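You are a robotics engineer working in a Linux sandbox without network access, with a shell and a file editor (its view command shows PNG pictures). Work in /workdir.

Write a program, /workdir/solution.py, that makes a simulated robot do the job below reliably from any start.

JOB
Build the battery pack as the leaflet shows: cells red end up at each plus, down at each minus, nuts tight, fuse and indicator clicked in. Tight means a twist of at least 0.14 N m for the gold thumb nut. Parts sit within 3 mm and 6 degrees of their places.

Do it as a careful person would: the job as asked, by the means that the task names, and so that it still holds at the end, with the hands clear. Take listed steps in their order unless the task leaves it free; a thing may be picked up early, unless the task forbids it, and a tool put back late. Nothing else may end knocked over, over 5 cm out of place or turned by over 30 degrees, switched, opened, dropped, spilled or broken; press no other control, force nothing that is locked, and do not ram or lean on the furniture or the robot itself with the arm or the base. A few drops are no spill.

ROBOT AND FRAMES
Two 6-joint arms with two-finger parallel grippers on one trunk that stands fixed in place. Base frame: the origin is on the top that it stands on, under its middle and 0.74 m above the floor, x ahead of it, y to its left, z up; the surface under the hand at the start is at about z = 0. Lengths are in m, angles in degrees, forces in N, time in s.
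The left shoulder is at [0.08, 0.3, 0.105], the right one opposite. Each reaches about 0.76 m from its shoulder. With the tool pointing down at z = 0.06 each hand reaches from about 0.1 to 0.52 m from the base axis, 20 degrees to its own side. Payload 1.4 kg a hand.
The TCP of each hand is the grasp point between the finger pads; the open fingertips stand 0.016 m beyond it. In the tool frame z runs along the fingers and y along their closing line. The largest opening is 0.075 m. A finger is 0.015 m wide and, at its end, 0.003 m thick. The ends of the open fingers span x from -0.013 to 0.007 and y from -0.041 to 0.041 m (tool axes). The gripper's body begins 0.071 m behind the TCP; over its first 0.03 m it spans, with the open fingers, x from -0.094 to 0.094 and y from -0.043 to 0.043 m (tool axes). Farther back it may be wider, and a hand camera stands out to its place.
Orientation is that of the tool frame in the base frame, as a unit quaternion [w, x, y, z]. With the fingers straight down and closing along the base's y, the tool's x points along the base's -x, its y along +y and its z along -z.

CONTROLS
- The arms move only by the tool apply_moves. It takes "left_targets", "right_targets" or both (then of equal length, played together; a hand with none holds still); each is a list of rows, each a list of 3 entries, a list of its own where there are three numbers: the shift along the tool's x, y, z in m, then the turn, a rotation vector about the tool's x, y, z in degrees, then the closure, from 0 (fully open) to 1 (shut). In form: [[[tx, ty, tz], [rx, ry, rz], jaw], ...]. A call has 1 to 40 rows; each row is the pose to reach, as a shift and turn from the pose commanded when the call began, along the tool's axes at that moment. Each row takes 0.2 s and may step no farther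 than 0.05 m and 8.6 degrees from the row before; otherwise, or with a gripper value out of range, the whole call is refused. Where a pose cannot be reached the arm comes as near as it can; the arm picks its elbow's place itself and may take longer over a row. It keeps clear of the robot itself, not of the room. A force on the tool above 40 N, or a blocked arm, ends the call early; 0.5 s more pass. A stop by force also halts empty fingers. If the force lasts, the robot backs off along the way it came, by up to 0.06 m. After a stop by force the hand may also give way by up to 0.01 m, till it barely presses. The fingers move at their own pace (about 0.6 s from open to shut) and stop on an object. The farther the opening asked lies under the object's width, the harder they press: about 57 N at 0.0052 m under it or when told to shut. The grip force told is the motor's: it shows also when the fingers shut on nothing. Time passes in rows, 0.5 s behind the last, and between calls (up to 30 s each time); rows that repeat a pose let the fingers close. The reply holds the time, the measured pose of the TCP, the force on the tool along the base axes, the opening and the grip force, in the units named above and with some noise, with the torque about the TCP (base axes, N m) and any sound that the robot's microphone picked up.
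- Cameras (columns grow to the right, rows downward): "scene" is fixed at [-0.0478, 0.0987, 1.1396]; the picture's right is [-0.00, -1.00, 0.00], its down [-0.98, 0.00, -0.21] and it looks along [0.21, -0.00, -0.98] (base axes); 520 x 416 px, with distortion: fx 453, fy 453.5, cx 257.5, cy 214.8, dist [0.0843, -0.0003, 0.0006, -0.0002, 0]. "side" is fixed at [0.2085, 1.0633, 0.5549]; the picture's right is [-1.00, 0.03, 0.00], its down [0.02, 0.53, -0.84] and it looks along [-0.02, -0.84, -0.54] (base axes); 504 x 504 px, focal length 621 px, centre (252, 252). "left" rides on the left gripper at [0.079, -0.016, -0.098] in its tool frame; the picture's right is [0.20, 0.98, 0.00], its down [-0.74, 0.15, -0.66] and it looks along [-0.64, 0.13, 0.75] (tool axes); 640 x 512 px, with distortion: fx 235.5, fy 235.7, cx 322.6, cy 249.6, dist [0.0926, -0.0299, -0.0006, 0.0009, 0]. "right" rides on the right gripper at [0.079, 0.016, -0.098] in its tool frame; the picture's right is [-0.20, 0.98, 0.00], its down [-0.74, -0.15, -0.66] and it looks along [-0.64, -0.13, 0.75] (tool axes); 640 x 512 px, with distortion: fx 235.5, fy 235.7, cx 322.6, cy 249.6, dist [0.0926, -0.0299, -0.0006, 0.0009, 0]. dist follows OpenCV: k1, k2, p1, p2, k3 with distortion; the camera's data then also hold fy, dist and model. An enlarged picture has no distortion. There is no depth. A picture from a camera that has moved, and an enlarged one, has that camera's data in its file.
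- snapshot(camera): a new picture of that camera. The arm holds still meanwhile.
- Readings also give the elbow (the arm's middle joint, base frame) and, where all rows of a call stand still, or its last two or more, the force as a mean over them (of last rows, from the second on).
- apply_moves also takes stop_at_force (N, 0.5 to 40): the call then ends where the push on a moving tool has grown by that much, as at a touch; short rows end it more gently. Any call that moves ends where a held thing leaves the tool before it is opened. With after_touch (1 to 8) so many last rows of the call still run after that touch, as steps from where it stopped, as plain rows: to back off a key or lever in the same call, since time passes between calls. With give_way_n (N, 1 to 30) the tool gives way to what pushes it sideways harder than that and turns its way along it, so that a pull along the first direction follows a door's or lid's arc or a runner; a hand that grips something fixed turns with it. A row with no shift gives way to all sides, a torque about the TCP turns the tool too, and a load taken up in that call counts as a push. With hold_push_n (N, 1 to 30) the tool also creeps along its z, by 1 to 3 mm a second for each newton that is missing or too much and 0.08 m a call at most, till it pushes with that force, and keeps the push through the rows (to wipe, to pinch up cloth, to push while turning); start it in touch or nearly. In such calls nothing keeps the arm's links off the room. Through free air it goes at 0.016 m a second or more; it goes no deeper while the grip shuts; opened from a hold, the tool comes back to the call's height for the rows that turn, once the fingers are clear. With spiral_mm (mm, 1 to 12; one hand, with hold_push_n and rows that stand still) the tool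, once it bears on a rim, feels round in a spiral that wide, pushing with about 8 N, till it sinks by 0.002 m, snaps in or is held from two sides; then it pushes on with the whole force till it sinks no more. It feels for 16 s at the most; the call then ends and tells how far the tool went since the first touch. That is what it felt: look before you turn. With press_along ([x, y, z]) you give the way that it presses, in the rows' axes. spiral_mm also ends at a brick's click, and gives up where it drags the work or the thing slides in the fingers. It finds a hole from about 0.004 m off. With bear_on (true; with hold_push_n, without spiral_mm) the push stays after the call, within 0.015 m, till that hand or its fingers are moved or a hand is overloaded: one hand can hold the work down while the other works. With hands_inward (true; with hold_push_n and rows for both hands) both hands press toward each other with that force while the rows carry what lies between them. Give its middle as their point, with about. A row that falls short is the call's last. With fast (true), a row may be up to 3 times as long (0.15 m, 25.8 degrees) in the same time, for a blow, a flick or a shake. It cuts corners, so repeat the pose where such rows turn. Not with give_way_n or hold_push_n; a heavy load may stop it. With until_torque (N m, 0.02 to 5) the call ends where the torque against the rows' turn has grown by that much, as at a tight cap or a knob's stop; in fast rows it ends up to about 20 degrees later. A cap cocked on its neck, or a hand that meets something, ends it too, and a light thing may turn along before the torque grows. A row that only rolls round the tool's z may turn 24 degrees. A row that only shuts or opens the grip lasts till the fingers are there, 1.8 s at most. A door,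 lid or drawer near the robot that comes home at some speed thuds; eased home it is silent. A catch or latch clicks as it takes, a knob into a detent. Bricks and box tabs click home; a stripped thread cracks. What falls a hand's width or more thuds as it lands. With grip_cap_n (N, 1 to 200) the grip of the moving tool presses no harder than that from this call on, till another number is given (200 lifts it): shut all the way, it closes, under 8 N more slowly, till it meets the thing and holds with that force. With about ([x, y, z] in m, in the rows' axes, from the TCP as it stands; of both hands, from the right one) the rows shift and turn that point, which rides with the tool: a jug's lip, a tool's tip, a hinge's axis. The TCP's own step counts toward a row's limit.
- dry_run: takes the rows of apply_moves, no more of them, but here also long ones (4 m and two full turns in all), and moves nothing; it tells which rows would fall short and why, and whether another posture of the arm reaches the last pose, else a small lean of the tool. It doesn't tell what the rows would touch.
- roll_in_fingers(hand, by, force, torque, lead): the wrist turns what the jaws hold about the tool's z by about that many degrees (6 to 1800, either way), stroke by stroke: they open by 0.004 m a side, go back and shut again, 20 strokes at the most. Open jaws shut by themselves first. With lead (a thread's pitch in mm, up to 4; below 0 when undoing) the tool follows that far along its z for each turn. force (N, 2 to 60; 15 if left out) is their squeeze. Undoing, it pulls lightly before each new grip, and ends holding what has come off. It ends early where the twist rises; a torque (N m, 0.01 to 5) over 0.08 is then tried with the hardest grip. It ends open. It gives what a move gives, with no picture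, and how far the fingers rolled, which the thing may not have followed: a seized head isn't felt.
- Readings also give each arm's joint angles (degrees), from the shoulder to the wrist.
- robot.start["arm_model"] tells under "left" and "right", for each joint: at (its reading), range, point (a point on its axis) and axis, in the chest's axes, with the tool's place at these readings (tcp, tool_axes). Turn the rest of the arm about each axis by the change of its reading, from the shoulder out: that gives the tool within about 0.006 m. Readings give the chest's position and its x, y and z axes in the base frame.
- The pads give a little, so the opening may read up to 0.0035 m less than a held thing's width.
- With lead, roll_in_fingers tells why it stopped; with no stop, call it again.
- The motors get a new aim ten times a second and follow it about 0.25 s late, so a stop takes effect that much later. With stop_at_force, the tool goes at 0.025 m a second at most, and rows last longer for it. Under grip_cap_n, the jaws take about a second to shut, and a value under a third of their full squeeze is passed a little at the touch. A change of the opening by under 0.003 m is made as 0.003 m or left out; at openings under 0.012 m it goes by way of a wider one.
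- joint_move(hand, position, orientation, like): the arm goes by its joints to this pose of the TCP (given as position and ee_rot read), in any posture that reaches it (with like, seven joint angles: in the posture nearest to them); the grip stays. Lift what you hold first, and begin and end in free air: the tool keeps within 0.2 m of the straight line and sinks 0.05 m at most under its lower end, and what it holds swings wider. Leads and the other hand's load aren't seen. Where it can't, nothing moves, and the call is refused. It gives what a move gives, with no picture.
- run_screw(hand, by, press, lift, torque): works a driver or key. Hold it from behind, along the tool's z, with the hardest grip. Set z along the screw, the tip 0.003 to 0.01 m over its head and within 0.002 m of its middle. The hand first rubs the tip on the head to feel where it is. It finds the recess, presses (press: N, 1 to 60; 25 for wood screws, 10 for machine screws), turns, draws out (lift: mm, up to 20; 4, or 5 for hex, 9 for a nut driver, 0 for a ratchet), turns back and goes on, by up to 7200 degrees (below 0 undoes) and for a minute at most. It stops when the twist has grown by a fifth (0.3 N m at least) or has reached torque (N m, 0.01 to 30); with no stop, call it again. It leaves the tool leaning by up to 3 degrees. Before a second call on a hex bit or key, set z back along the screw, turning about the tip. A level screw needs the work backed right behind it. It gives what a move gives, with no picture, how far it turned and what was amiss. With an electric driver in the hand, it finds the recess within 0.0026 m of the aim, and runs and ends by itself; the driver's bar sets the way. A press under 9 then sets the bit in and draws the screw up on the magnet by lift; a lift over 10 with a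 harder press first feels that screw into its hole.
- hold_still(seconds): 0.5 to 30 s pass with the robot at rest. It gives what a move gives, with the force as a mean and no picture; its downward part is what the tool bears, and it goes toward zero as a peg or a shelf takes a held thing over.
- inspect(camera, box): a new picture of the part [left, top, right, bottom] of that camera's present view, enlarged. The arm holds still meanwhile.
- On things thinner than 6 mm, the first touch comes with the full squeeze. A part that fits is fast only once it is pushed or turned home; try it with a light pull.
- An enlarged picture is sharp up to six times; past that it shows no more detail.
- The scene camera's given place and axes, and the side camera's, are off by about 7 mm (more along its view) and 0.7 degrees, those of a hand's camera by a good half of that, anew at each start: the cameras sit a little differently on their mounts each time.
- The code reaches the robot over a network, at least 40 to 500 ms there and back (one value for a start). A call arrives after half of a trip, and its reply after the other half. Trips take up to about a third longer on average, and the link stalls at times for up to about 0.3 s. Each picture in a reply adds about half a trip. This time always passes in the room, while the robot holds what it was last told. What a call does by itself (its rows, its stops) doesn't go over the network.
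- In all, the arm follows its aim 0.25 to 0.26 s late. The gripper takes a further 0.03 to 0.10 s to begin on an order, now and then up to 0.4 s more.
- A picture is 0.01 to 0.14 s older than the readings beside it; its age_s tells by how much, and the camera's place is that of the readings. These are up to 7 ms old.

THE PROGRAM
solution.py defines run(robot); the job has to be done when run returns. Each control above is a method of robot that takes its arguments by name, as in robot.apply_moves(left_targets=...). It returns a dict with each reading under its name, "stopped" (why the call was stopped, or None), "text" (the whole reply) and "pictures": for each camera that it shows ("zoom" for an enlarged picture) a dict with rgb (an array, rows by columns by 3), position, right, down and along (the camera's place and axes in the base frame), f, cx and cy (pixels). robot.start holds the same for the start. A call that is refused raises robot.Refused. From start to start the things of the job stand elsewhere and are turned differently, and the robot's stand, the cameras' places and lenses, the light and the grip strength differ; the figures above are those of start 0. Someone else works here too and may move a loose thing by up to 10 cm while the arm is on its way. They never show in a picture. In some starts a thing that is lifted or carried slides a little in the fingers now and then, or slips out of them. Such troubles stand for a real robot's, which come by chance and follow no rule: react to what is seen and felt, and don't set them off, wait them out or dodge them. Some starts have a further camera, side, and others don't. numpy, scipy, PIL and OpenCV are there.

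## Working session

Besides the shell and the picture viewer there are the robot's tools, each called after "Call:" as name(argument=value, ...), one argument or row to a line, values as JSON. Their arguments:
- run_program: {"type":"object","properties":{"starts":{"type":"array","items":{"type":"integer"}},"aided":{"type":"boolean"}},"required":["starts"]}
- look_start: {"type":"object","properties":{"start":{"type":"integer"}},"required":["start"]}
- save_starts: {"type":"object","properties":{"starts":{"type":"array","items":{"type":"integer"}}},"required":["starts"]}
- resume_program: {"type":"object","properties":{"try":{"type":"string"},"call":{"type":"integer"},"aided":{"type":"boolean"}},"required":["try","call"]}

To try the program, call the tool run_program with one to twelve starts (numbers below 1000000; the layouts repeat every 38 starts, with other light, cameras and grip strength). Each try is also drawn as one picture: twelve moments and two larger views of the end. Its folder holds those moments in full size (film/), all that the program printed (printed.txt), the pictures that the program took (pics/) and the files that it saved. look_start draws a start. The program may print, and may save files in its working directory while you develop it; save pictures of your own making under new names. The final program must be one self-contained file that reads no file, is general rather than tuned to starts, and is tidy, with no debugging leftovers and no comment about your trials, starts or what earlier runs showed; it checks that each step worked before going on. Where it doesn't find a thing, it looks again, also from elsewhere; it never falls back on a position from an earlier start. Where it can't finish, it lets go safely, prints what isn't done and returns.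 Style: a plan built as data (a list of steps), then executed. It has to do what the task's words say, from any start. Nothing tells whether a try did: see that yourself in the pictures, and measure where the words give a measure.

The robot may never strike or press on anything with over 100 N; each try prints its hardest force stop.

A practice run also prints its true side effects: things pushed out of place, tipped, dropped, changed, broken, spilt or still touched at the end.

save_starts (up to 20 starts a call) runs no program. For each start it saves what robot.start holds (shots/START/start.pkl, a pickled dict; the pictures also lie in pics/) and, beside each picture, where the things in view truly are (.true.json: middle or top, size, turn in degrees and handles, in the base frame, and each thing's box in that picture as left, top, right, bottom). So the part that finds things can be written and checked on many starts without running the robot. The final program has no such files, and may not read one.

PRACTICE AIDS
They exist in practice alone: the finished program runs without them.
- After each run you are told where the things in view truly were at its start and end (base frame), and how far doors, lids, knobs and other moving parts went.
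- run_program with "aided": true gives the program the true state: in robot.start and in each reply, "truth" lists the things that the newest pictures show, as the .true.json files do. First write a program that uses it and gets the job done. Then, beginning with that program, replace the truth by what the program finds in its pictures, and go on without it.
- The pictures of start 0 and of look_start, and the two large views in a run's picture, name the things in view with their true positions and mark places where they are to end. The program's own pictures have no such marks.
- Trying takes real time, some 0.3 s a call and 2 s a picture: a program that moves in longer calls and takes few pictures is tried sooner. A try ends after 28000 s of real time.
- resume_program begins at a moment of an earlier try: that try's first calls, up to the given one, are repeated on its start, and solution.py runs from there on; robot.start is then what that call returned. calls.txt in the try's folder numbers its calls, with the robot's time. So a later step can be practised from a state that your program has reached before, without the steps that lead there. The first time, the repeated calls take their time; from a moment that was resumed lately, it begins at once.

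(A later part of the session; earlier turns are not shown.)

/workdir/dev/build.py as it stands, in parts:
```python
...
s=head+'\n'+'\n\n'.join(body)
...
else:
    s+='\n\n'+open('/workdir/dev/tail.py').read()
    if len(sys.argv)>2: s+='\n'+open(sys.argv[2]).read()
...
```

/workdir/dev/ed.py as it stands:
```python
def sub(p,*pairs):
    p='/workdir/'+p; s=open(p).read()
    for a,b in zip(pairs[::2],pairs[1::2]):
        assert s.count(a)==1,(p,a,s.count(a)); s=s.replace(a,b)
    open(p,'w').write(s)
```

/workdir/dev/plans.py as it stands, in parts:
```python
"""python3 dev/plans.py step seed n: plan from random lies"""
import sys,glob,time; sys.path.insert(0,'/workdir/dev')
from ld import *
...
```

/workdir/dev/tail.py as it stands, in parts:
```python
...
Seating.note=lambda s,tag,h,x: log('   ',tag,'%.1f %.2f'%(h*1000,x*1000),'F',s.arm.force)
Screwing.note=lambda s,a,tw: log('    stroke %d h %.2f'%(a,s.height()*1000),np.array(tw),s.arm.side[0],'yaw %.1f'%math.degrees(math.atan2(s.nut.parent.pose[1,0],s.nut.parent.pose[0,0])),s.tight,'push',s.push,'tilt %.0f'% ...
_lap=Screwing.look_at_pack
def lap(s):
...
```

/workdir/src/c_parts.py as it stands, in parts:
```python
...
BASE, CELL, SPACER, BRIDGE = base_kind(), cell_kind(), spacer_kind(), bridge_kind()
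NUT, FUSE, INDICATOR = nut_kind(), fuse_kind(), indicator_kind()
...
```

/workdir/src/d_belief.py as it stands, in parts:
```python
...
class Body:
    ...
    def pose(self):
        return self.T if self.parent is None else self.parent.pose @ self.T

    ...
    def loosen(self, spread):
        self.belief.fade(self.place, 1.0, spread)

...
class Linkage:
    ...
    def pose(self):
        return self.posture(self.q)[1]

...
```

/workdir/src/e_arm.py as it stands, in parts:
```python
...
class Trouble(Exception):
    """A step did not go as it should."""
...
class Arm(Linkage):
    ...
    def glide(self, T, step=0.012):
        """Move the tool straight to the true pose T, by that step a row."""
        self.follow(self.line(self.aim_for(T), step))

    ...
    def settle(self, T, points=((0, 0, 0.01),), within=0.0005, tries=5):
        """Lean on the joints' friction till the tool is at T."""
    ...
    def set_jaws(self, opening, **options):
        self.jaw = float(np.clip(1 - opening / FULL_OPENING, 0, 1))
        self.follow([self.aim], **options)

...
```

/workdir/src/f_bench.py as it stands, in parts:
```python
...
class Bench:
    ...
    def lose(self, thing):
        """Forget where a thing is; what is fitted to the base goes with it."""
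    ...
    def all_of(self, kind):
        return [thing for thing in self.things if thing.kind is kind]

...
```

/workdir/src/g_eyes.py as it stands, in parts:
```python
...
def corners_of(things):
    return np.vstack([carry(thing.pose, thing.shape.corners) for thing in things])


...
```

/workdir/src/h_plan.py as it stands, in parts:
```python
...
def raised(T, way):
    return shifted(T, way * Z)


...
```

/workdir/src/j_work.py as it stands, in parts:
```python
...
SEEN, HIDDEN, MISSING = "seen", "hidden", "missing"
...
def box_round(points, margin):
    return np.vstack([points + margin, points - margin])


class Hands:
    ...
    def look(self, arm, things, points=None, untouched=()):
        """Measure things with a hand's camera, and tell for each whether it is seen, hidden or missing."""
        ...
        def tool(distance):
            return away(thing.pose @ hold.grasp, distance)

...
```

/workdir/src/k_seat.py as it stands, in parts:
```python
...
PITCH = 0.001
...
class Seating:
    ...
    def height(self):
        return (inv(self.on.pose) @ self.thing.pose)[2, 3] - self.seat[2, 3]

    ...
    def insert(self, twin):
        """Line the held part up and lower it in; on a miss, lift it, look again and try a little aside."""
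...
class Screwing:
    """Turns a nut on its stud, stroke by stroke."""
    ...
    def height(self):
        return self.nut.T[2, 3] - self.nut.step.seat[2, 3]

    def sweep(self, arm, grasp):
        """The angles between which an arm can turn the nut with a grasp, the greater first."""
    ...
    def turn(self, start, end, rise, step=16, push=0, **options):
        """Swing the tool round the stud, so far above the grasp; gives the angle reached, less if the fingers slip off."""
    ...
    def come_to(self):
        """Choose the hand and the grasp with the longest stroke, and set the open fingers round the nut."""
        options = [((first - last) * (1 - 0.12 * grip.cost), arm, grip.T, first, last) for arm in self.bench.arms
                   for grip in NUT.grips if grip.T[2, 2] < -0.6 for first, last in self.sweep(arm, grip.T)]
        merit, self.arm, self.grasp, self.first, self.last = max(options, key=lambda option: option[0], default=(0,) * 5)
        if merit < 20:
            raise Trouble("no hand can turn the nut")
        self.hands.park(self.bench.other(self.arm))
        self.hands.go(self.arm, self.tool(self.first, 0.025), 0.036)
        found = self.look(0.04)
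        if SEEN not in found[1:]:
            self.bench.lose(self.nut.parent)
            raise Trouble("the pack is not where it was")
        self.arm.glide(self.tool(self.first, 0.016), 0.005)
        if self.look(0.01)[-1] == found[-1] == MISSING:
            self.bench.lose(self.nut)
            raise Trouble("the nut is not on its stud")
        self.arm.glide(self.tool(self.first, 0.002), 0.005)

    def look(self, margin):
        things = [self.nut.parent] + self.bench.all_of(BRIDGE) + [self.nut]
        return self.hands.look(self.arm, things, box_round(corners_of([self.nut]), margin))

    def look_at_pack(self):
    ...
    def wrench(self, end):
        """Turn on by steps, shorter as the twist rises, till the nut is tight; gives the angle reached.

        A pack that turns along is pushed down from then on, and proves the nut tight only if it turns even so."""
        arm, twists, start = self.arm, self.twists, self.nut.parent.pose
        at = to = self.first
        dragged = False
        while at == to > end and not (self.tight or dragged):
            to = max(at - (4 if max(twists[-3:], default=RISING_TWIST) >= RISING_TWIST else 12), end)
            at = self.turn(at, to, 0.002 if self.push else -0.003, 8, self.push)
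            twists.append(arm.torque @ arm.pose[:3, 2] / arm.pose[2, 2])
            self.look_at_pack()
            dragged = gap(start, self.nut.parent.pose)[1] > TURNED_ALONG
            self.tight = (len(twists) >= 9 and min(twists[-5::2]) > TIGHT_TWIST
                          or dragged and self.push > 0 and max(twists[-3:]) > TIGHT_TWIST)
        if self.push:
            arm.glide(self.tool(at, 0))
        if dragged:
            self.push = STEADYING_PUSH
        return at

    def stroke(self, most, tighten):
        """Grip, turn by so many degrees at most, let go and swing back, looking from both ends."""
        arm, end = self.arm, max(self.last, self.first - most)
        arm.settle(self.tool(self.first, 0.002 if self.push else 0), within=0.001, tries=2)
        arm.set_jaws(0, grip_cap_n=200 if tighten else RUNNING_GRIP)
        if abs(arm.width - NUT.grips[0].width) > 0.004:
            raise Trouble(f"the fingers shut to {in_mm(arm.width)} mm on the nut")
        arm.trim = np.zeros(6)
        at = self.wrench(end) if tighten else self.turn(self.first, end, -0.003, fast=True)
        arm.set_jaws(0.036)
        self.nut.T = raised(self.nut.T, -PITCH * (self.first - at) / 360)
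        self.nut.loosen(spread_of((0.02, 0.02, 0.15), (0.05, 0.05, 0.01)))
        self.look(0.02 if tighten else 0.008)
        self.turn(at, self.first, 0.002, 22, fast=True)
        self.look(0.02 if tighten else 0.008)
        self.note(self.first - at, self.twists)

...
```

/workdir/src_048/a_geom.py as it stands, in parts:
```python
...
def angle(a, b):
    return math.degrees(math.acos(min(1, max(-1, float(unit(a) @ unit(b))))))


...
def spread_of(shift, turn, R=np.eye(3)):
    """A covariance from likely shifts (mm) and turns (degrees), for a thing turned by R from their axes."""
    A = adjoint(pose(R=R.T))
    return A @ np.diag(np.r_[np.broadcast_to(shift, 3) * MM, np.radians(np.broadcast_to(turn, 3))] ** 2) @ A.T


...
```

View /workdir/view/m.png

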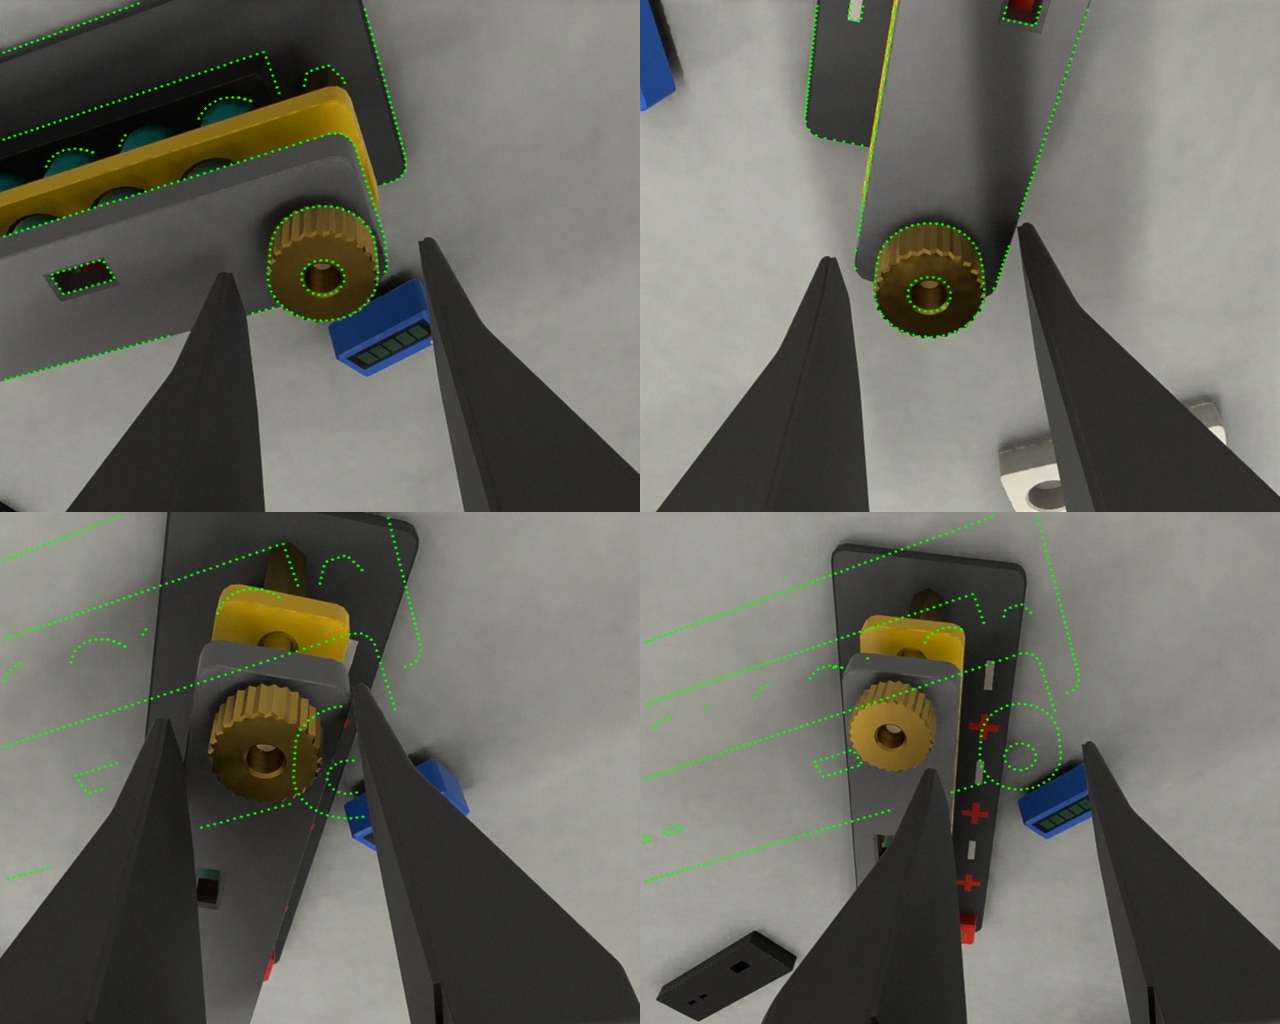

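```bash
cd /workdir; cat src/c_parts.py
```

```text
import itertools
from functools import lru_cache

from b_sight import *

# ------------------------------------------------------ the parts (mm)

POCKETS = [-57.5, -34.5, -11.5, 11.5, 34.5, 57.5]
STUDS = [-82.0, 82.0]
PLATE_TOP, POCKET_RIM, POST_TOP, STUD_TOP = 8.0, 22.0, 48.0, 92.0
CELL_LENGTH, BRIDGE_HEIGHT = 65.0, 10.0
FUSE_X, FUSE_PINS, INDICATOR_X, INDICATOR_PLUG = -36.0, 7.0, 30.0, 6.0
FULL_OPENING = 0.075


def at(x, y, z, R=np.eye(3)):
    return pose(np.array([x, y, z]) * MM, R)


def plus_sign(x, y, z, length, width):
    a, b = length / 2, width / 2
    return [[x + i, y + j, z] for i, j in ((a, b), (b, b), (b, a), (-b, a), (-b, b), (-a, b),
                                           (-a, -b), (-b, -b), (-b, -a), (b, -a), (b, -b), (a, -b))]


class Grip:
    """A way to hold a part: the tool's pose in the part's frame, and the width between the pads.

    A rough grip isn't square to the part, and serves only to move it to another spot."""

    def __init__(self, T, width, depth, cost=0.0, rough=False):
        self.T, self.width, self.depth, self.cost, self.rough = T, width, depth, cost, rough


def pinch(point, yaw, tilt, width, cost=0.0, depth=8.0):
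    """The grip at a point of a part, with the fingertips so deep beyond it."""
    return Grip(at(*point, rot(Z, yaw) @ rot(Y, tilt) @ DOWN) @ at(0, 0, depth - 16), width * MM, depth * MM, cost)


class Kind:
    """A sort of thing: its shape, the turns that leave it the same, how it can be held and lie, and be taken if on edge."""

    def __init__(self, name, shape, same_after=360, grips=(), lying=((X, 0),), edge_grips=()):
        self.name, self.shape, self.grips, self.edge_grips = name, shape, list(grips), list(edge_grips)
        self.round = same_after < 90
        self.twins = spin(Z, np.arange(0, 360, same_after))
        self.skin = np.vstack([solid.skin(0.006) for solid in shape.solids]) if grips else None
        self.rests = []
        for axis, deg in lying:
            R = rot(axis, deg)
            self.rests.append(pose(-np.r_[(R @ shape.middle)[:2], (shape.corners @ R[2]).min()], R))


def base_kind():
    solids = [block(0, 0, 2.1, PLATE_TOP - 0.1, 196, 68, "dark", 5, 0.7),
              block(0, 0, PLATE_TOP, POCKET_RIM, 139.8, 27.7, "any"),
              block(-88, -22, PLATE_TOP, 17.8, 15.7, 15.7, "red", 1.5, 0.5)]
    for x in STUDS:
        solids += [turned(x, 0, [(PLATE_TOP, 6), (POST_TOP, 6)], "gold", 6),
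                   turned(x, 0, [(POST_TOP, 3), (STUD_TOP - 2, 3), (STUD_TOP, 1.9)], "any", 16)]
    mouths = [ring(x, 0, POCKET_RIM, 10.6) for x in POCKETS]
    marks = [Mark(mouth, "dark") for mouth in mouths]
    marks += [Mark(ring(x, 0, PLATE_TOP + 0.1, 5), "bright", mouth) for x, mouth in zip(POCKETS, mouths)]
    marks += [Mark(plus_sign(x, -24, PLATE_TOP, 12.4, 3.15), "red") for x in POCKETS[::2]]
    marks += [Mark(oblong(x, -24, PLATE_TOP, 12.4, 3.2), "bright") for x in POCKETS[1::2]]
    return Kind("base", Shape(solids, marks + [Mark(ring(-88, -22, 17.9, 3.5), "bright")]))


def cell_kind():
    shape = Shape([turned(0, 0, [(0, 8.2), (0.8, 9), (52, 9)], "teal", 32),
                   turned(0, 0, [(52, 9.03), (64.2, 9.03), (CELL_LENGTH, 8.2)], "red", 32)],
                  [Mark(ring(0, 0, CELL_LENGTH, 3.95), "any")])
    grips = [pinch((0, 0, z), 0, axial + tilt, 18, abs(tilt) / 30)
             for z, axial in ((57.5, 0), (7.5, 180)) for tilt in (0, 15, -15, 30, -30, 45, -45)]
    grips += [pinch((0, 0, 32.5), 0, tilt, 18, 0.5 + abs(abs(tilt) - 90) / 60)
              for tilt in (90, -90, 60, -60, 120, -120)]
    return Kind("cell", shape, 15, grips, [(X, 0), (X, 180), (X, 90)])


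def bar_grips(yaws):
    return [pinch((x, 0, 5.5), yaw, tilt, 30, abs(x) / 50 + abs(90 - abs(90 - abs(tilt))) / 30,
                  4.0 - 2.5 * abs(math.sin(math.radians(tilt))))
            for x in (0, -25, 25, -45, 45, -72, 72) for yaw in yaws for tilt in (0, 15, -15, 30, -30, 45, -45, 60, 180, 150, -150)]


def edge_grips(sides, thickness):
    for side, x, yaw, tilt in itertools.product(sides, (0, -45, 45, -72, 72), (0, 180), (0, 30, -30, 45, -45, 60)):
        grip = pinch((x, 0, 7), yaw, tilt, thickness, abs(x) / 50 + abs(tilt) / 30, 7 - abs(tilt) / 15)
        grip.T = at(0, 0, thickness / 2, rot(X, side)) @ grip.T
        yield grip


def spacer_kind():
    holes = [(x, 9.85) for x in POCKETS] + [(x, 3.9) for x in STUDS]
    marks = [Mark(ring(x, 0, 0, r), "hole", ring(x, 0, 7.3, r)) for x, r in holes]
    return Kind("spacer", Shape([block(0, 0, 0, 8, 184, 30, "yellow", 4.2, 0.5)], marks), 180, bar_grips([0]),
                [(X, 0), (X, 90)], edge_grips([90], 8))


def bridge_kind():
    top = BRIDGE_HEIGHT
    solids = [block(0, 0, 0, top, 184, 30, "any", 4, 0.4), block(-64, 0, 0, top + 0.1, 15.7, 30.1, "red")]
    marks = [Mark(ring(x, 0, top - 0.8, 3.6), "dark") for x in STUDS]
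    marks += [Mark(oblong(FUSE_X + dx, 0, top - 0.8, 6.4, 2.1), "dark") for dx in (-6, 6)]
    marks += [Mark(oblong(INDICATOR_X, 5, top - 0.8, 12.4, 5.3), "dark")]
    return Kind("bridge", Shape(solids, marks), 360, bar_grips([0, 180]),
                [(X, 0), (X, 180), (X, 90), (X, -90)], edge_grips([90, -90], top))


def nut_kind():
    shape = Shape([turned(0, 0, [(4.5, 10.26), (13, 10.26)], "gold"), turned(0, 0, [(0, 6.5), (4.5, 6.5)], "gold")],
                  [Mark(ring(0, 0, 13, 4.0), "any")] + [Mark(ring(0, 0, 0, r)[::-1], "any") for r in (6.3, 3.3)])
    grips = [pinch((0, 0, 8.5), 0, axial + tilt, 20.8, abs(tilt) / 15, 5 - abs(tilt) / 15)
             for axial in (0, 180) for tilt in (0, 10, -10, 20, -20, 30, -30, 45, -45)]
    grips += [pinch((0, 0, 8.5), 0, tilt, 20.8, 4, 2) for tilt in (65, -65, 90, -90, 115, -115)]
    return Kind("nut", shape, 15, grips, [(X, 0), (X, 180), (X, 90), (X, 50)])


def fuse_kind():
    solids = [block(0, 0, FUSE_PINS, 21.5, 23.8, 8.4, "orange"), block(0, 0, 21.5, 24, 25.6, 9.5, "orange")]
    solids += [Solid(np.vstack([oblong(x, 0, FUSE_PINS, 5, 1.8), oblong(x, 0, 0.8, 5, 1.8), oblong(x, 0, 0, 3.4, 0.9)]),
                     "any") for x in (-6, 6)]
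    grips = [pinch((-1, 0, 20), 0, tilt, 9.2, abs(tilt) / 30, 4.2) for tilt in (0, 10, -10, 20, -20, 30, -30)]
    grips += [pinch((0, 0, 15 if abs(tilt) < 75 else 13), 90, tilt, 24.5, 1 + min(abs(tilt + 20), abs(abs(tilt) - 90)) / 45,
                    6 if abs(tilt) < 30 else 0)
              for size in (0, 20, 40, 47, 55, 62, 70, 80, 90, 100, 112, 125) for tilt in sorted({size, -size})]
    grips += [pinch((0, 0, 15), 0, tilt, 8.8, 4, 0) for tilt in (90, -90, 180)]
    return Kind("fuse", Shape(solids), 180, grips, [(X, 88), (Y, 90), (X, 180)])


def indicator_kind():
    plug = Solid(np.vstack([oblong(0, 5, INDICATOR_PLUG, 12, 4.9), oblong(0, 5, 0.8, 12, 4.9), oblong(0, 5, 0, 11, 4)]), "dark")
    solids = [block(0, 0, INDICATOR_PLUG + 0.2, 20, 36, 21.9, "blue", 2, 0.6), plug]
    marks = [Mark(oblong(0, 2.2, 20.2, 30, 13), "glass"), Mark(ring(12, -7.4, 20.6, 2.0), "bright")]
    grips = [pinch((0, 0, 14), yaw, tilt, 36, abs(90 - abs(90 - abs(tilt))) / 30, 5 - 3 * abs(math.sin(math.radians(tilt))))
             for yaw in (90, -90) for tilt in (0, 15, -15, 30, -30, 45, -45, 60, -60, 90, -90, 135, -135, 180)]
    grips += [pinch((0, 0, 13.5), yaw, tilt, 22, 3 + abs(90 - abs(90 - abs(tilt))) / 30, 4 - 2 * abs(math.sin(math.radians(tilt))))
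              for yaw in (0, 180) for tilt in (0, 25, -25, 55, -55, 150, -150, 180)]
    return Kind("indicator", Shape(solids, marks), 360, grips, [(X, 23), (X, 180), (X, 90), (X, -90)])


def leaflet_kind():
    def patch(left, right, low, high, cue):
        return Mark(on_leaflet(oblong((left + right) / 2, (low + high) / 2, 0, right - left, high - low)), cue)

    sheet = patch(-210, 210, 0, 297, "any")
    stand = Solid(np.vstack([sheet.outline / MM, [[-210, 200, 0], [210, 200, 0]]]), "none")
    return Kind("leaflet", Shape([stand], [sheet, patch(8, 193, 12.7, 76, "dark"), patch(111, 146, 33.1, 54.3, "any"),
                                           patch(54, 78.5, 38.6, 49.3, "orange"), patch(34, 47, 30, 59, "red")]))


def on_leaflet(points):
    """Points on the leaflet's sloping sheet, from their places across it and up it."""
    return np.asarray(points, float) @ rot(X, 58.5).T


LEAFLET = leaflet_kind()
TRAY = Kind("cell tray", Shape([block(0, 0, 0, 16, 144, 88, "none", 3)], [Mark(oblong(0, 0, 16, 144, 88, 3), "bright")]), 180)
HOLDER = Kind("fuse holder", Shape([block(0, 0, 0, 10, 96, 32, "dark", 2)]), 180)
REST = Kind("rest", Shape([block(0, 0, 0, 6, 132, 104, "none")] + [block(x, 0, 0, 16, 16, 104, "none") for x in (-58, 58)]), 180)
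BASE, CELL, SPACER, BRIDGE = base_kind(), cell_kind(), spacer_kind(), bridge_kind()
NUT, FUSE, INDICATOR = nut_kind(), fuse_kind(), indicator_kind()

# A finger's cross-sections: z, its far x, its near x, its thickness.
FINGER = [(16.4, -4.5, 6.5, 3.1), (-10, -30, 6.5, 6.85), (-42, -56, 7, 18.4), (-62, -90, 8, 26)]
CAMERA_MOUNTS = {"left": at(78.65, -16.25, -97.55, rot_of(np.radians([-34.37, -27.96, 74.69]))),
                 "right": at(78.6, 16.3, -98.45, rot_of(np.radians([-29.50, -36.25, 96.79])))}


@lru_cache(maxsize=None)
def hand_shape(side, opening):
    """The gripper in its tool frame for an opening in mm: fingertips first, then finger blades, then the rest."""
    def section(sign, z, far, near, thick):
        y = opening / 2 + 0.035 * (16 - max(z, -42))
        return [[far, sign * y, z], [near, sign * y, z], [near, sign * (y + thick), z], [far + thick, sign * (y + thick), z]]

    solids = [Solid(section(sign, *upper) + section(sign, *lower), "dark" if k < 2 else "none")
              for k, (upper, lower) in enumerate(zip(FINGER, FINGER[1:])) for sign in (-1, 1)]
    y = CAMERA_MOUNTS[side][1, 3] / MM
    return Shape(solids + [block(-44, 0, -90, -62, 104, max(86, opening + 52), "none"),
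                           turned(-44, 0, [(-170, 32), (-90, 32)], "none", 12), block(-82, 0, -112, -88, 28, 40, "none"),
                           block(80, y, -118, -92, 26, 26, "none"), block(28, y / 2, -128, -106, 84, 30, "none")])


@lru_cache(maxsize=None)
def hand_skin(side, opening):
    """Points on the gripper, and the room that each should be given."""
    sizes = [(3.5, 0.0)] * 2 + [(7, 1.5)] * 2 + [(13, 5.0)] * 7
    skins = [(solid.skin(spacing * MM), room * MM) for solid, (spacing, room) in zip(hand_shape(side, opening).solids, sizes)]
    return np.vstack([p for p, _ in skins]), np.concatenate([np.full(len(p), room) for p, room in skins])
```

```bash
cd /workdir; cat src/l_job.py
```

```text
from k_seat import *

# ----------------------------------------------------------------- the plan

class Step:
    """One line of the plan: an action on the part of a kind whose seat is a pose on another part.

    Heights over the seat (mm): clear of the pack, the mouth where the part enters, and where it may be let go,
    give or take the spare. play is how far it may be to the side and still enter."""

    def __init__(self, text, action, kind, on, seat, clear=0, mouth=0, let_go=0, spare=2.5, play=1.0):
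        self.text, self.action, self.kind, self.on, self.seat = text, action, kind, on, seat
        self.firm = action == "click_in"
        self.clear, self.mouth, self.let_go, self.spare, self.play = (v * MM for v in (clear, mouth, let_go, spare, play))


def make_plan():
    cell = dict(clear=73, mouth=14, let_go=2, play=1.2)
    nut_height = PLATE_TOP + CELL_LENGTH + BRIDGE_HEIGHT
    plan = [Step(f"cell red end up at plus {k + 1}", "seat", CELL, BASE, at(x, 0, PLATE_TOP), **cell)
            for k, x in enumerate(POCKETS[::2])]
    plan += [Step(f"cell red end down at minus {k + 1}", "seat", CELL, BASE, at(x, 0, PLATE_TOP + CELL_LENGTH, rot(X, 180)), **cell)
             for k, x in enumerate(POCKETS[1::2])]
    plan += [Step("spacer over the cells", "seat", SPACER, BASE, at(0, 0, POST_TOP), 54, 44, 1, play=0.8),
             Step("bridge on the cells", "seat", BRIDGE, BASE, at(0, 0, PLATE_TOP + CELL_LENGTH), 30, 19, 1, play=0.8)]
    plan += [Step(f"nut {k + 1} on its stud", "screw_on", NUT, BASE, at(STUDS[k], 0, nut_height), 21, 9, 5.5, 2.0, 0.8) for k in (0, 1)]
    plan += [Step("both nuts tight", "tighten", NUT, BASE, None),
             Step("fuse clicked in", "click_in", FUSE, BRIDGE, at(FUSE_X, 0, BRIDGE_HEIGHT - FUSE_PINS), 19, 7, 3.5, 0.3, 0.5),
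             Step("indicator clicked in", "click_in", INDICATOR, BRIDGE, at(INDICATOR_X, 0, BRIDGE_HEIGHT - INDICATOR_PLUG),
                  19, 6, 3.5, 0.3, 0.6)]
    return plan


OUTLOOKS = (-60, 45, -10, 85, -100, 20, -35)
TRIES = 12


class Job:
    """Carries the steps out, and recovers from what goes wrong."""

    def __init__(self, robot):
        self.robot = robot
        self.bench = Bench(robot)
        self.eyes = Eyes(self.bench)
        self.finder, self.hands = Finder(self.bench, self.eyes), Hands(self.bench, self.eyes)
        self.mapped = self.oriented = False

    def swing_to(self, angle):
        for arm in self.bench.arms:
            q = np.r_[angle, PARKED[1:]]
            if np.abs(arm.q - q).max() > 6 and (angle == PARKED[0] or self.bench.own_room(arm, q, arm.opening)[0] > 0):
                self.bench.travel(arm, q)

    def survey(self):
        """Look over the bench with the arms here and there, till nothing is missing."""
        bench, eyes, finder = self.bench, self.eyes, self.finder
        views, first = [], []
        if not self.mapped:
            first = [copy.copy(eyes.lenses["scene"])]
            first[0].name, first[0].arms = "scene", finder.arms_in("scene")
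        for k, angle in enumerate(OUTLOOKS):
            self.swing_to(angle)
            views.append(finder.prepared(eyes.panorama("scene")))
            if k == 0 and self.mapped:
                self.recheck(views[0])
            if k or self.mapped:
                finder.search(views[-2:] if bench.all_of(BASE) else views)
            for name in eyes.cameras:
                if k and name != "scene" and finder.missing():
                    finder.search([finder.prepared(eyes.panorama(name))])
            if not any(kind.grips or kind is BASE or k < 2 and not self.mapped for kind in finder.missing()):
                break
        wanting = [kind.name for kind in finder.missing() if kind not in FIXTURES]
        if bench.all_of(BASE) and not self.mapped:
            finder.map_clutter(views + first)
            self.mapped = finder.disturbed = True
        if wanting:
            finder.mirages.clear()
            print("not found:", ", ".join(wanting))

    def recheck(self, view):
        """Forget the loose things that a view shows to have gone."""
        for thing in list(self.bench.things):
            if thing.parent is None and thing.kind not in FIXTURES:
                fit = self.eyes.fit(view, thing, doubts_about(thing)[0])
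                if fit.count >= 25 and fit.score < 0.45:
                    self.bench.lose(thing)

    def get_bearings(self):
        """Let each arm learn its faults from two views of the base, or of what is nearer to it."""
        bench = self.bench
        for arm in bench.arms:
            self.hands.park(bench.other(arm))
            marks = [thing for thing in bench.things if thing.kind in (BASE, TRAY, SPACER)]
            mark = min(marks, key=lambda thing: np.linalg.norm(thing.pose[:3, 3] - arm.chain.foot) - 0.25 * (thing.kind is BASE))
            places, checked = [], False
            for _ in range(2):
                if self.hands.visit(arm, [mark], places):
                    places.append(arm.camera.pose[:3, 3])
                    checked = checked or self.eyes.check_fingers(arm)
                    if self.hands.look(arm, [mark])[0] == MISSING and mark.kind is BASE:
                        bench.lose(mark)
                        raise Trouble("the base is not where it was")
        self.oriented = True

    def examine(self, thing):
        """See from close by how a part lies, from another side than the last time."""
        bench = self.bench
        for arm in sorted(bench.arms, key=lambda arm: np.linalg.norm(thing.pose[:3, 3] - arm.chain.foot)):
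            self.hands.park(bench.other(arm))
            if self.hands.visit(arm, [thing], thing.seen_from):
                thing.seen_from = [arm.camera.pose[:3, 3]]
                view = self.finder.prepared(self.eyes.close_up(arm.side, corners_of([thing]), 0.05))
                fit = self.eyes.fit(view, thing, doubts_about(thing)[1])
                bench.lose(thing)
                if thing not in self.finder.search([view]):
                    if fit.score < FINE_FIT or fit.count < 25:
                        self.finder.mirages.append((thing.kind, thing.pose))
                        raise Trouble(f"the {thing.kind.name} is not where it was")
                    self.finder.take_in(thing.kind, view, fit)
                break
        thing.examined = True

    def look_in_seat(self, step):
        """See whether a part that was lost over its seat has got into it."""
        bench = self.bench
        thing = bench.add(step.kind, pose(), np.eye(6))
        thing.reset(raised(step.seat, step.let_go / 2), spread_of((0.6, 0.6, 2.5), (1, 1, 0.3)), bench.all_of(step.on)[0])
        found = HIDDEN
        for arm in bench.arms:
            self.hands.park(bench.other(arm))
            if found == HIDDEN and self.hands.visit(arm, [thing, thing.parent]):
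                found = self.hands.look(arm, bench.pack() + [thing], box_round(corners_of([thing]), 0.03), [thing])[-1]
        if found == SEEN:
            thing.step = thing.bound_for = step
        else:
            bench.lose(thing)

    def take_stock(self, step):
        """Make sure that the base and the parts for a step are known, and that the arms have their bearings."""
        bench = self.bench
        for thing in list(bench.lost):
            bound_for, thing.bound_for = thing.bound_for, None
            if bound_for and bench.all_of(bound_for.on) and not self.fitted_by(bound_for):
                self.look_in_seat(bound_for)
        if any(kind in (BASE, step.kind) for kind in self.finder.missing()) or bench.lost or not self.mapped:
            self.survey()
        if not bench.all_of(BASE):
            raise Trouble("the base is not to be found")
        if not self.oriented:
            self.get_bearings()

    def loose(self, kind):
        """The parts of a kind that are still to be fitted: one in hand, else first those most in the way."""
        bench = self.bench
        things = [thing for thing in bench.all_of(kind) if not thing.step]
        if not things:
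            raise Trouble(f"no {kind.name} is to be found")
        base = bench.all_of(BASE)[0]
        return [thing for thing in things if thing.parent] or sorted(
            things, key=lambda thing: gap(thing.pose, base.pose)[0] + 0.15 * self.finder.over(TRAY, thing.pose[:3, 3]))

    def fitted_by(self, step):
        return next((thing for thing in self.bench.all_of(step.kind) if thing.step and np.allclose(thing.step.seat, step.seat)), None)

    def bring_in(self, step):
        """Fetch a part and lower it into its seat, still held."""
        things = self.loose(step.kind)
        if not things[0].examined and not things[0].parent:
            self.examine(things[0])
        hold, thing = self.hands.fetch(things, self.bench.all_of(step.on)[0].pose @ step.seat, step.clear, step.firm)
        seating = Seating(self.hands, step, thing, hold.arm)
        seating.insert(hold.twin)
        return seating

    def seat(self, step):
        if not self.fitted_by(step):
            seating = self.bring_in(step)
            seating.leave()
            seating.confirm()
        thing = self.fitted_by(step)
        if abs(thing.T[2, 3] - step.seat[2, 3]) > 0.003:
            thing.attach(None)
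            thing.step = None
            raise Trouble(f"the {thing.kind.name} sits too high")

    def screw_on(self, step):
        if not self.fitted_by(step):
            seating = self.bring_in(step)
            arm, nut, grasp = seating.arm, seating.thing, inv(seating.thing.T)
            seating.expect(seating.height())
            arm.held = None
            Screwing(self.hands, nut).catch_thread(arm, grasp)
            arm.set_jaws(0.036)
            arm.glide(raised(arm.pose, 0.025), 0.006)
            seating.confirm()
        Screwing(self.hands, self.fitted_by(step)).run_down()

    def tighten(self, step):
        """Tighten the nuts by turns, so that the bridge stays level, till neither gives."""
        nuts, firm = [Screwing(self.hands, nut) for nut in self.bench.all_of(step.kind) if nut.step], []
        if len(nuts) < 2:
            raise Trouble("a nut is not on its stud")
        for nut in nuts[::-1] * 10:
            firm.append(nut.tighten())
            if firm[-2:] == [True, True]:
                return
        raise Trouble("the nuts do not come tight")

    def click_in(self, step):
        thing = self.fitted_by(step)
        if thing:
            seating = Seating(self.hands, step, thing, self.bench.arms[0])
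            seating.seat = step.seat @ min(thing.kind.twins, key=lambda twin: gap(step.seat @ twin, thing.T)[1])
            seating.press_on_top()
        else:
            seating = self.bring_in(step)
            seating.leave(0 if seating.clicked else 0.002)
        seating.confirm()
        if seating.height() > (0.0022 if seating.clicked else 0.0008) or not (seating.clicked or thing):
            raise Trouble(f"the {step.kind.name} has not clicked in")

    def recover(self):
        """Free the hands, see what they still hold, and find what is lost."""
        for arm in self.bench.arms:
            arm.rest()
            if arm.held and arm.width < arm.grip.width - 0.006:
                self.bench.lose(arm.held)
            if not arm.held:
                arm.set_jaws(max(arm.width + 0.012, 0.036) if arm.width < 0.05 else arm.width, grip_cap_n=200)
        for arm in sorted(self.bench.arms, key=lambda arm: bool(arm.held)):
            self.hands.back_off(arm)

    def carry_out(self, step):
        """Try a step till it is done; a part that keeps failing in the hand is put down and taken anew."""
        failure, self.bench.berth, self.bench.misgivings, in_hand = None, BERTHS[0], [], 0
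        for arm in self.bench.arms:
            arm.barred.clear()
        for _ in range(TRIES):
            try:
                if failure:
                    self.recover()
                    holders = [arm for arm in self.bench.arms if arm.held]
                    in_hand = in_hand + (not isinstance(failure, Moved)) if holders else 0
                    if in_hand > 2:
                        self.hands.put_away(holders[0])
                self.take_stock(step)
                return getattr(self, step.action)(step)
            except (Trouble, self.robot.Refused) as trouble:
                failure = trouble
                print(f"{step.text}: {trouble}")
        raise Trouble(str(failure))

    def clear_hands(self):
        """Put down what is still held, and take both arms out of the way."""
        self.recover()
        try:
            for arm in self.bench.arms:
                if arm.held:
                    self.hands.put_away(arm)
        finally:
            for arm in self.bench.arms:
                self.hands.park(arm)


def run(robot):
    job, steps = Job(robot), make_plan()
    try:
        while steps:
            job.carry_out(steps[0])
            print("done:", steps.pop(0).text)
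    except Trouble as trouble:
        print("gave up:", trouble)
    finally:
        if steps:
            print("not done:", "; ".join(step.text for step in steps))
        try:
            job.clear_hands()
        except (Trouble, robot.Refused) as trouble:
            print("the hands could not be cleared:", trouble)
```

```bash
cd /workdir; cat > /tmp/e.py <<'EOF'
import sys; sys.path.insert(0,'/workdir/dev')
from ed import sub
sub('src/k_seat.py',
'''        options = [((first - last) * (1 - 0.12 * grip.cost), arm, grip.T, first, last) for arm in self.bench.arms
                   for grip in NUT.grips if grip.T[2, 2] < -0.6 for first, last in self.sweep(arm, grip.T)]
''','''        grasps = [(raised(grip.T, 0.0015), grip.cost) for grip in NUT.grips if grip.T[2, 2] < -0.6]
        options = [((first - last) * (1 - 0.12 * cost), arm, grasp, first, last) for arm in self.bench.arms
                   for grasp, cost in grasps for first, last in self.sweep(arm, grasp)]
''',
'''        found = self.look(0.04)
        if SEEN not in found[1:]:
            self.bench.lose(self.nut.parent)
            raise Trouble("the pack is not where it was")
''','''        found = self.look(0.04, must_show=True)
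''',
'''    def look(self, margin):
        things = [self.nut.parent] + self.bench.all_of(BRIDGE) + [self.nut]
        return self.hands.look(self.arm, things, box_round(corners_of([self.nut]), margin))
''','''    def look(self, margin, must_show=False):
        things = [self.nut.parent] + self.bench.all_of(BRIDGE) + [self.nut]
        found = self.hands.look(self.arm, things, box_round(corners_of([self.nut]), margin))
        if SEEN not in found[1:] and (must_show or found.count(MISSING) > 1):
            self.rise()
            self.bench.lose(self.nut.parent)
            raise Trouble("the pack is not where it was")
        return found
''',
'''            at = self.turn(at, to, 0.002 if self.push else -0.003, 8, self.push)
''','''            at = self.turn(at, to, 0 if self.push else -0.003, 8, self.push)
''',
'''        if self.push:
            arm.glide(self.tool(at, 0))
        if dragged:
''','''        if dragged:
''',
'''        arm.settle(self.tool(self.first, 0.002 if self.push else 0), within=0.001, tries=2)
''','''        arm.settle(self.tool(self.first, 0), within=0.001, tries=2)
''',
'''        arm.set_jaws(0.036)
        self.nut.T = raised(self.nut.T, -PITCH * (self.first - at) / 360)
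        self.nut.loosen(spread_of((0.02, 0.02, 0.15), (0.05, 0.05, 0.01)))
        self.look(0.02 if tighten else 0.008)
        self.turn(at, self.first, 0.002, 22, fast=True)
''','''        self.nut.T = raised(self.nut.T, -min(PITCH * (self.first - at) / 360, self.height()))
        self.nut.loosen(spread_of((0.02, 0.02, 0.15), (0.05, 0.05, 0.01)))
        arm.glide(self.tool(at, 0))
        arm.set_jaws(0.036)
        self.look(0.02 if tighten else 0.008)
        self.clear_bridge(at)
        self.turn(at, self.first, 0.002, 22, fast=True)
''',
'''    def stroke(self, most, tighten):
''','''    def clear_bridge(self, at):
        """Lift the open fingertips if they have sunk, so that they can't catch the bridge's sides."""
        for rise in (0.003, 0.006, 0.009):
            if self.arm.pose[2, 3] < self.tool(at, -0.0005)[2, 3]:
                self.arm.glide(self.tool(at, rise))

    def stroke(self, most, tighten):
''')
sub('dev/tail.py', """'tilt %.0f'%angle(s.grasp[:3,2],-Z))
""", """'tilt %.0f'%angle(s.grasp[:3,2],-Z),'dz %.1f %.1f'%(getattr(s,'dz',0),(s.arm.pose-s.tool(s.first,0))[2,3]*1000))
_cb=Screwing.clear_bridge
def cb(s,at): s.dz=(s.arm.pose-s.tool(at,0))[2,3]*1000; _cb(s,at)
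Screwing.clear_bridge=cb
""")
EOF
python3 /tmp/e.py; cat src/j_work.py
```

```text
from i_find import *

# -------------------------------------------------------------- the handwork

SEEN, HIDDEN, MISSING = "seen", "hidden", "missing"


class Moved(Trouble):
    """A thing is not quite where the plan took it to be."""


def doubts_about(thing):
    """How far a thing may have gone since it was last seen: a little, or more."""
    if isinstance(thing.parent, Arm):
        A = adjoint(inv(thing.T) @ pose((0, 0, 0.008)))
        return [A @ spread_of(*sizes) @ A.T for sizes in (((1.2, 0.4, 1.2), (1, 2, 1)), ((4, 0.6, 4), (2, 10, 2)))]
    R = thing.pose[:3, :3]
    yaw = 0.01 if thing.kind.round and abs(R[2, 2]) > 0.9 else 1
    if thing.step:
        return [spread_of(0.3, (0.3, 0.3, 0.2 * yaw), R), spread_of((0.7, 0.7, 3), (2, 2, 0.5 * yaw), R)]
    return [spread_of((1.5, 1.5, 0.3), (0.3, 0.3, 1.5 * yaw), R), spread_of((10, 10, 1.5), (1.5, 1.5, 12 * yaw), R)]


def box_round(points, margin):
    return np.vstack([points + margin, points - margin])


class Hands:
    """Takes parts up, passes them on and puts them down, looking at each stage."""

    def __init__(self, bench, eyes):
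        self.bench, self.eyes = bench, eyes

    def look(self, arm, things, points=None, untouched=()):
        """Measure things with a hand's camera, and tell for each whether it is seen, hidden or missing."""
        view = self.eyes.close_up(arm.side, corners_of(things) if points is None else points, 0.014)
        found = []
        for thing in things:
            if thing.kind is BASE:
                self.eyes.follow_pack(view, *doubts_about(thing))
            fit = self.eyes.measure(view, thing, doubts_about(thing)[:1 if thing in untouched or thing.kind is BASE else 2])
            found.append(HIDDEN if fit.count < 25 else SEEN if shows(fit, thing) else MISSING)
            thing.missed_at = thing.middle if found[-1] == MISSING and thing.parent is None else None
        return found

    def park(self, arm):
        if np.abs(arm.q - PARKED).max() > 6:
            self.bench.travel(arm, PARKED)

    def go(self, arm, T, opening=None):
        q = arm.readings_for(T)
        if arm.chain.room(q) < 0.3:
            raise Moved(f"the {arm.side} arm doesn't reach")
        self.bench.travel(arm, q, opening)

    def visit(self, arm, things, unlike=()):
        """Take an arm to where its camera sees things well; False if there is no such place."""
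        for _ in range(3):
            try:
                self.bench.travel(arm, self.eyes.vantage(arm, things, unlike))
                return True
            except Trouble:
                self.back_off(arm)
        return False

    def back_off(self, arm):
        """Draw a hand straight back from whatever it is close to."""
        for _ in range(3):
            aims = [arm.pose, raised(arm.pose, 0.025), backed(arm.pose, 0.025)]
            q = arm.readings_for(np.array(aims))
            room = self.bench.own_room(arm, q, arm.opening) + [0.001, 0.002, 0] - (arm.chain.room(q) < [-9, 0.5, 0.5])
            if room[0] > 0.012 or room.argmax() == 0:
                return
            try:
                arm.glide(aims[room.argmax()], 0.006)
            except Trouble:
                return

    def sight(self, arm, thing):
        """Look at the part that a hand is about to take, till it is seen to keep still; a hidden one is left to the fingers."""
        first = before = carry(thing.pose, thing.shape.corners)
        held = isinstance(thing.parent, Arm)
        for _ in range(6):
            found = self.look(arm, [thing], untouched=[thing] * held)[0]
            if found == HIDDEN or found == MISSING and held:
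                return
            if found == MISSING:
                break
            now = carry(thing.pose, thing.shape.corners)
            if np.linalg.norm(now - first, axis=1).max() > 0.014:
                raise Moved(f"the {thing.kind.name} lies a little elsewhere")
            if np.linalg.norm(now - before, axis=1).max() < 0.002:
                return
            before = now
        if not held:
            self.bench.lose(thing)
        raise Trouble(f"the {thing.kind.name} is not where it was")

    def grasp(self, hold, thing, away, way):
        """Come in on a part from so far away, and shut the fingers on it."""
        arm = hold.arm

        def tool(distance):
            return away(thing.pose @ hold.grasp, distance)

        self.go(arm, tool(way), hold.opening)
        self.sight(arm, thing)
        arm.glide(tool(0.02), 0.008)
        arm.settle(tool(0.02), within=0.001, tries=2)
        self.sight(arm, thing)
        arm.glide(tool(0), 0.005)
        arm.settle(tool(0), within=0.0009, tries=3)
        arm.set_jaws(0, grip_cap_n=15 if hold.grip.rough else 200)
        if not (arm.width > 0.007 if hold.grip.rough else -0.0045 < arm.width - hold.grip.width < 0.003):
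            width = in_mm(arm.width)
            arm.set_jaws(hold.opening)
            arm.glide(away(arm.pose, way), 0.008)
            self.bench.misgivings.append((arm, hold.grip))
            thing.examined = False
            thing.loosen(doubts_about(thing)[1])
            raise Trouble(f"the fingers shut to {width} mm on the {thing.kind.name}")
        pads, meant = pose((0, 0, 0.016 - hold.grip.depth)), inv(hold.grasp)
        slip = offset(pads, inv(arm.pose) @ thing.pose @ hold.grasp @ pads) * [1, 0, 1, 0, 1, 0]
        T = nudge(pads, slip) @ inv(pads) @ meant
        A = adjoint(inv(T) @ pads)
        thing.reset(T, A @ spread_of((0.7, 0.3, 0.7), (1, 1.5, 1)) @ A.T, arm)
        arm.held, arm.grip = thing, copy.copy(hold.grip)
        if hold.grip.rough:
            arm.grip.width = arm.width

    def check_grip(self, arm):
        thing = arm.held
        if arm.width < arm.grip.width - 0.006:
            self.bench.lose(thing)
            raise Trouble(f"the {thing.kind.name} has slipped out")

    def check_held(self, arm):
        self.check_grip(arm)
        if not arm.grip.rough:
            self.look(arm, [arm.held])

    def release(self, arm, parent=None):
        arm.held.attach(parent)
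        arm.held = None
        arm.set_jaws(arm.grip.width + JAW_SPARE)

    def take(self, hold, thing):
        arm = hold.arm
        self.park(self.bench.other(arm))
        self.grasp(hold, thing, raised, HOVER)
        arm.glide(raised(arm.pose, HOVER), 0.006)
        self.check_held(arm)

    def stand(self, hold, thing):
        """Put a held part down on the table."""
        arm, place = hold.arm, hold.place @ hold.twin
        self.park(self.bench.other(arm))
        self.go(arm, raised(hold.tool, HOVER))
        self.check_held(arm)
        tool = place @ inv(thing.T)
        arm.glide(raised(tool, 0.008), 0.008)
        arm.settle(raised(tool, 0.008), within=0.001, tries=2)
        arm.glide(raised(tool, -0.005), 0.003)
        self.release(arm)
        thing.reset(shifted(place, (thing.pose - place)[:3, 3] * [1, 1, 0]), 2 * doubts_about(thing)[0])
        arm.glide(raised(arm.pose, HOVER), 0.006)
        if arm.grip.rough:
            thing.examined = False
            raise Moved(f"the {thing.kind.name} was moved to where it can be gripped")
        self.sight(arm, thing)

    def put_away(self, arm):
        """Stand a held part on a free spot."""
        thing = arm.held
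        planner, node = Planner(self.bench, thing), (arm, arm.grip_now())
        self.stand(planner.on_table(node, node)[1] or planner.letting_go(*node), thing)

    def move_aside(self, thing):
        """Take a part by whatever grip there is, and put it on a free spot."""
        planner = Planner(self.bench, thing)
        holds = planner.first_holds([*thing.kind.grips, *thing.kind.edge_grips, *planner.rough_grips()])
        if holds:
            self.take(min(holds, key=lambda hold: hold.cost), thing)
            self.put_away(thing.parent)

    def pass_on(self, give, take, thing):
        """Pass a held part to the other hand."""
        giver, taker = give.arm, take.arm
        self.park(taker)
        self.go(giver, give.tool)
        self.check_held(giver)
        self.grasp(take, thing, backed, AIR_BACK)
        giver.held = None
        giver.set_jaws(give.opening)
        giver.glide(backed(giver.pose, AIR_BACK), 0.008)
        self.check_held(taker)

    def fetch(self, things, seat, lift, firm):
        """Bring one of the things into a hold from which it can be seated; gives that hold and the thing."""
        for _ in range(12):
            holds, thing = self.first_chain(things, seat, lift, firm)
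            things = [thing]
            if not isinstance(thing.parent, Arm):
                self.take(holds[0], thing)
            elif len(holds) == 2:
                return holds[1], thing
            elif holds[1].in_air:
                self.pass_on(holds[1], holds[2], thing)
            else:
                self.stand(holds[1], thing)
        raise Trouble(f"the {things[0].kind.name} does not come into a good grip")

    def first_chain(self, things, seat, lift, firm):
        """The holds for the first of the things that can be brought to the seat, if need be close by the robot itself.

        Where there are none, the part is to be looked at again, and after that it is moved."""
        for self.bench.berth, thing in itertools.product(BERTHS, things):
            try:
                return Planner(self.bench, thing).chain(seat, lift, firm), thing
            except Trouble as trouble:
                failure = trouble
        thing = things[0]
        thing.examined, thing.baffling = False, not thing.baffling
        if not thing.baffling and not thing.parent:
            self.move_aside(thing)
        raise failure
```

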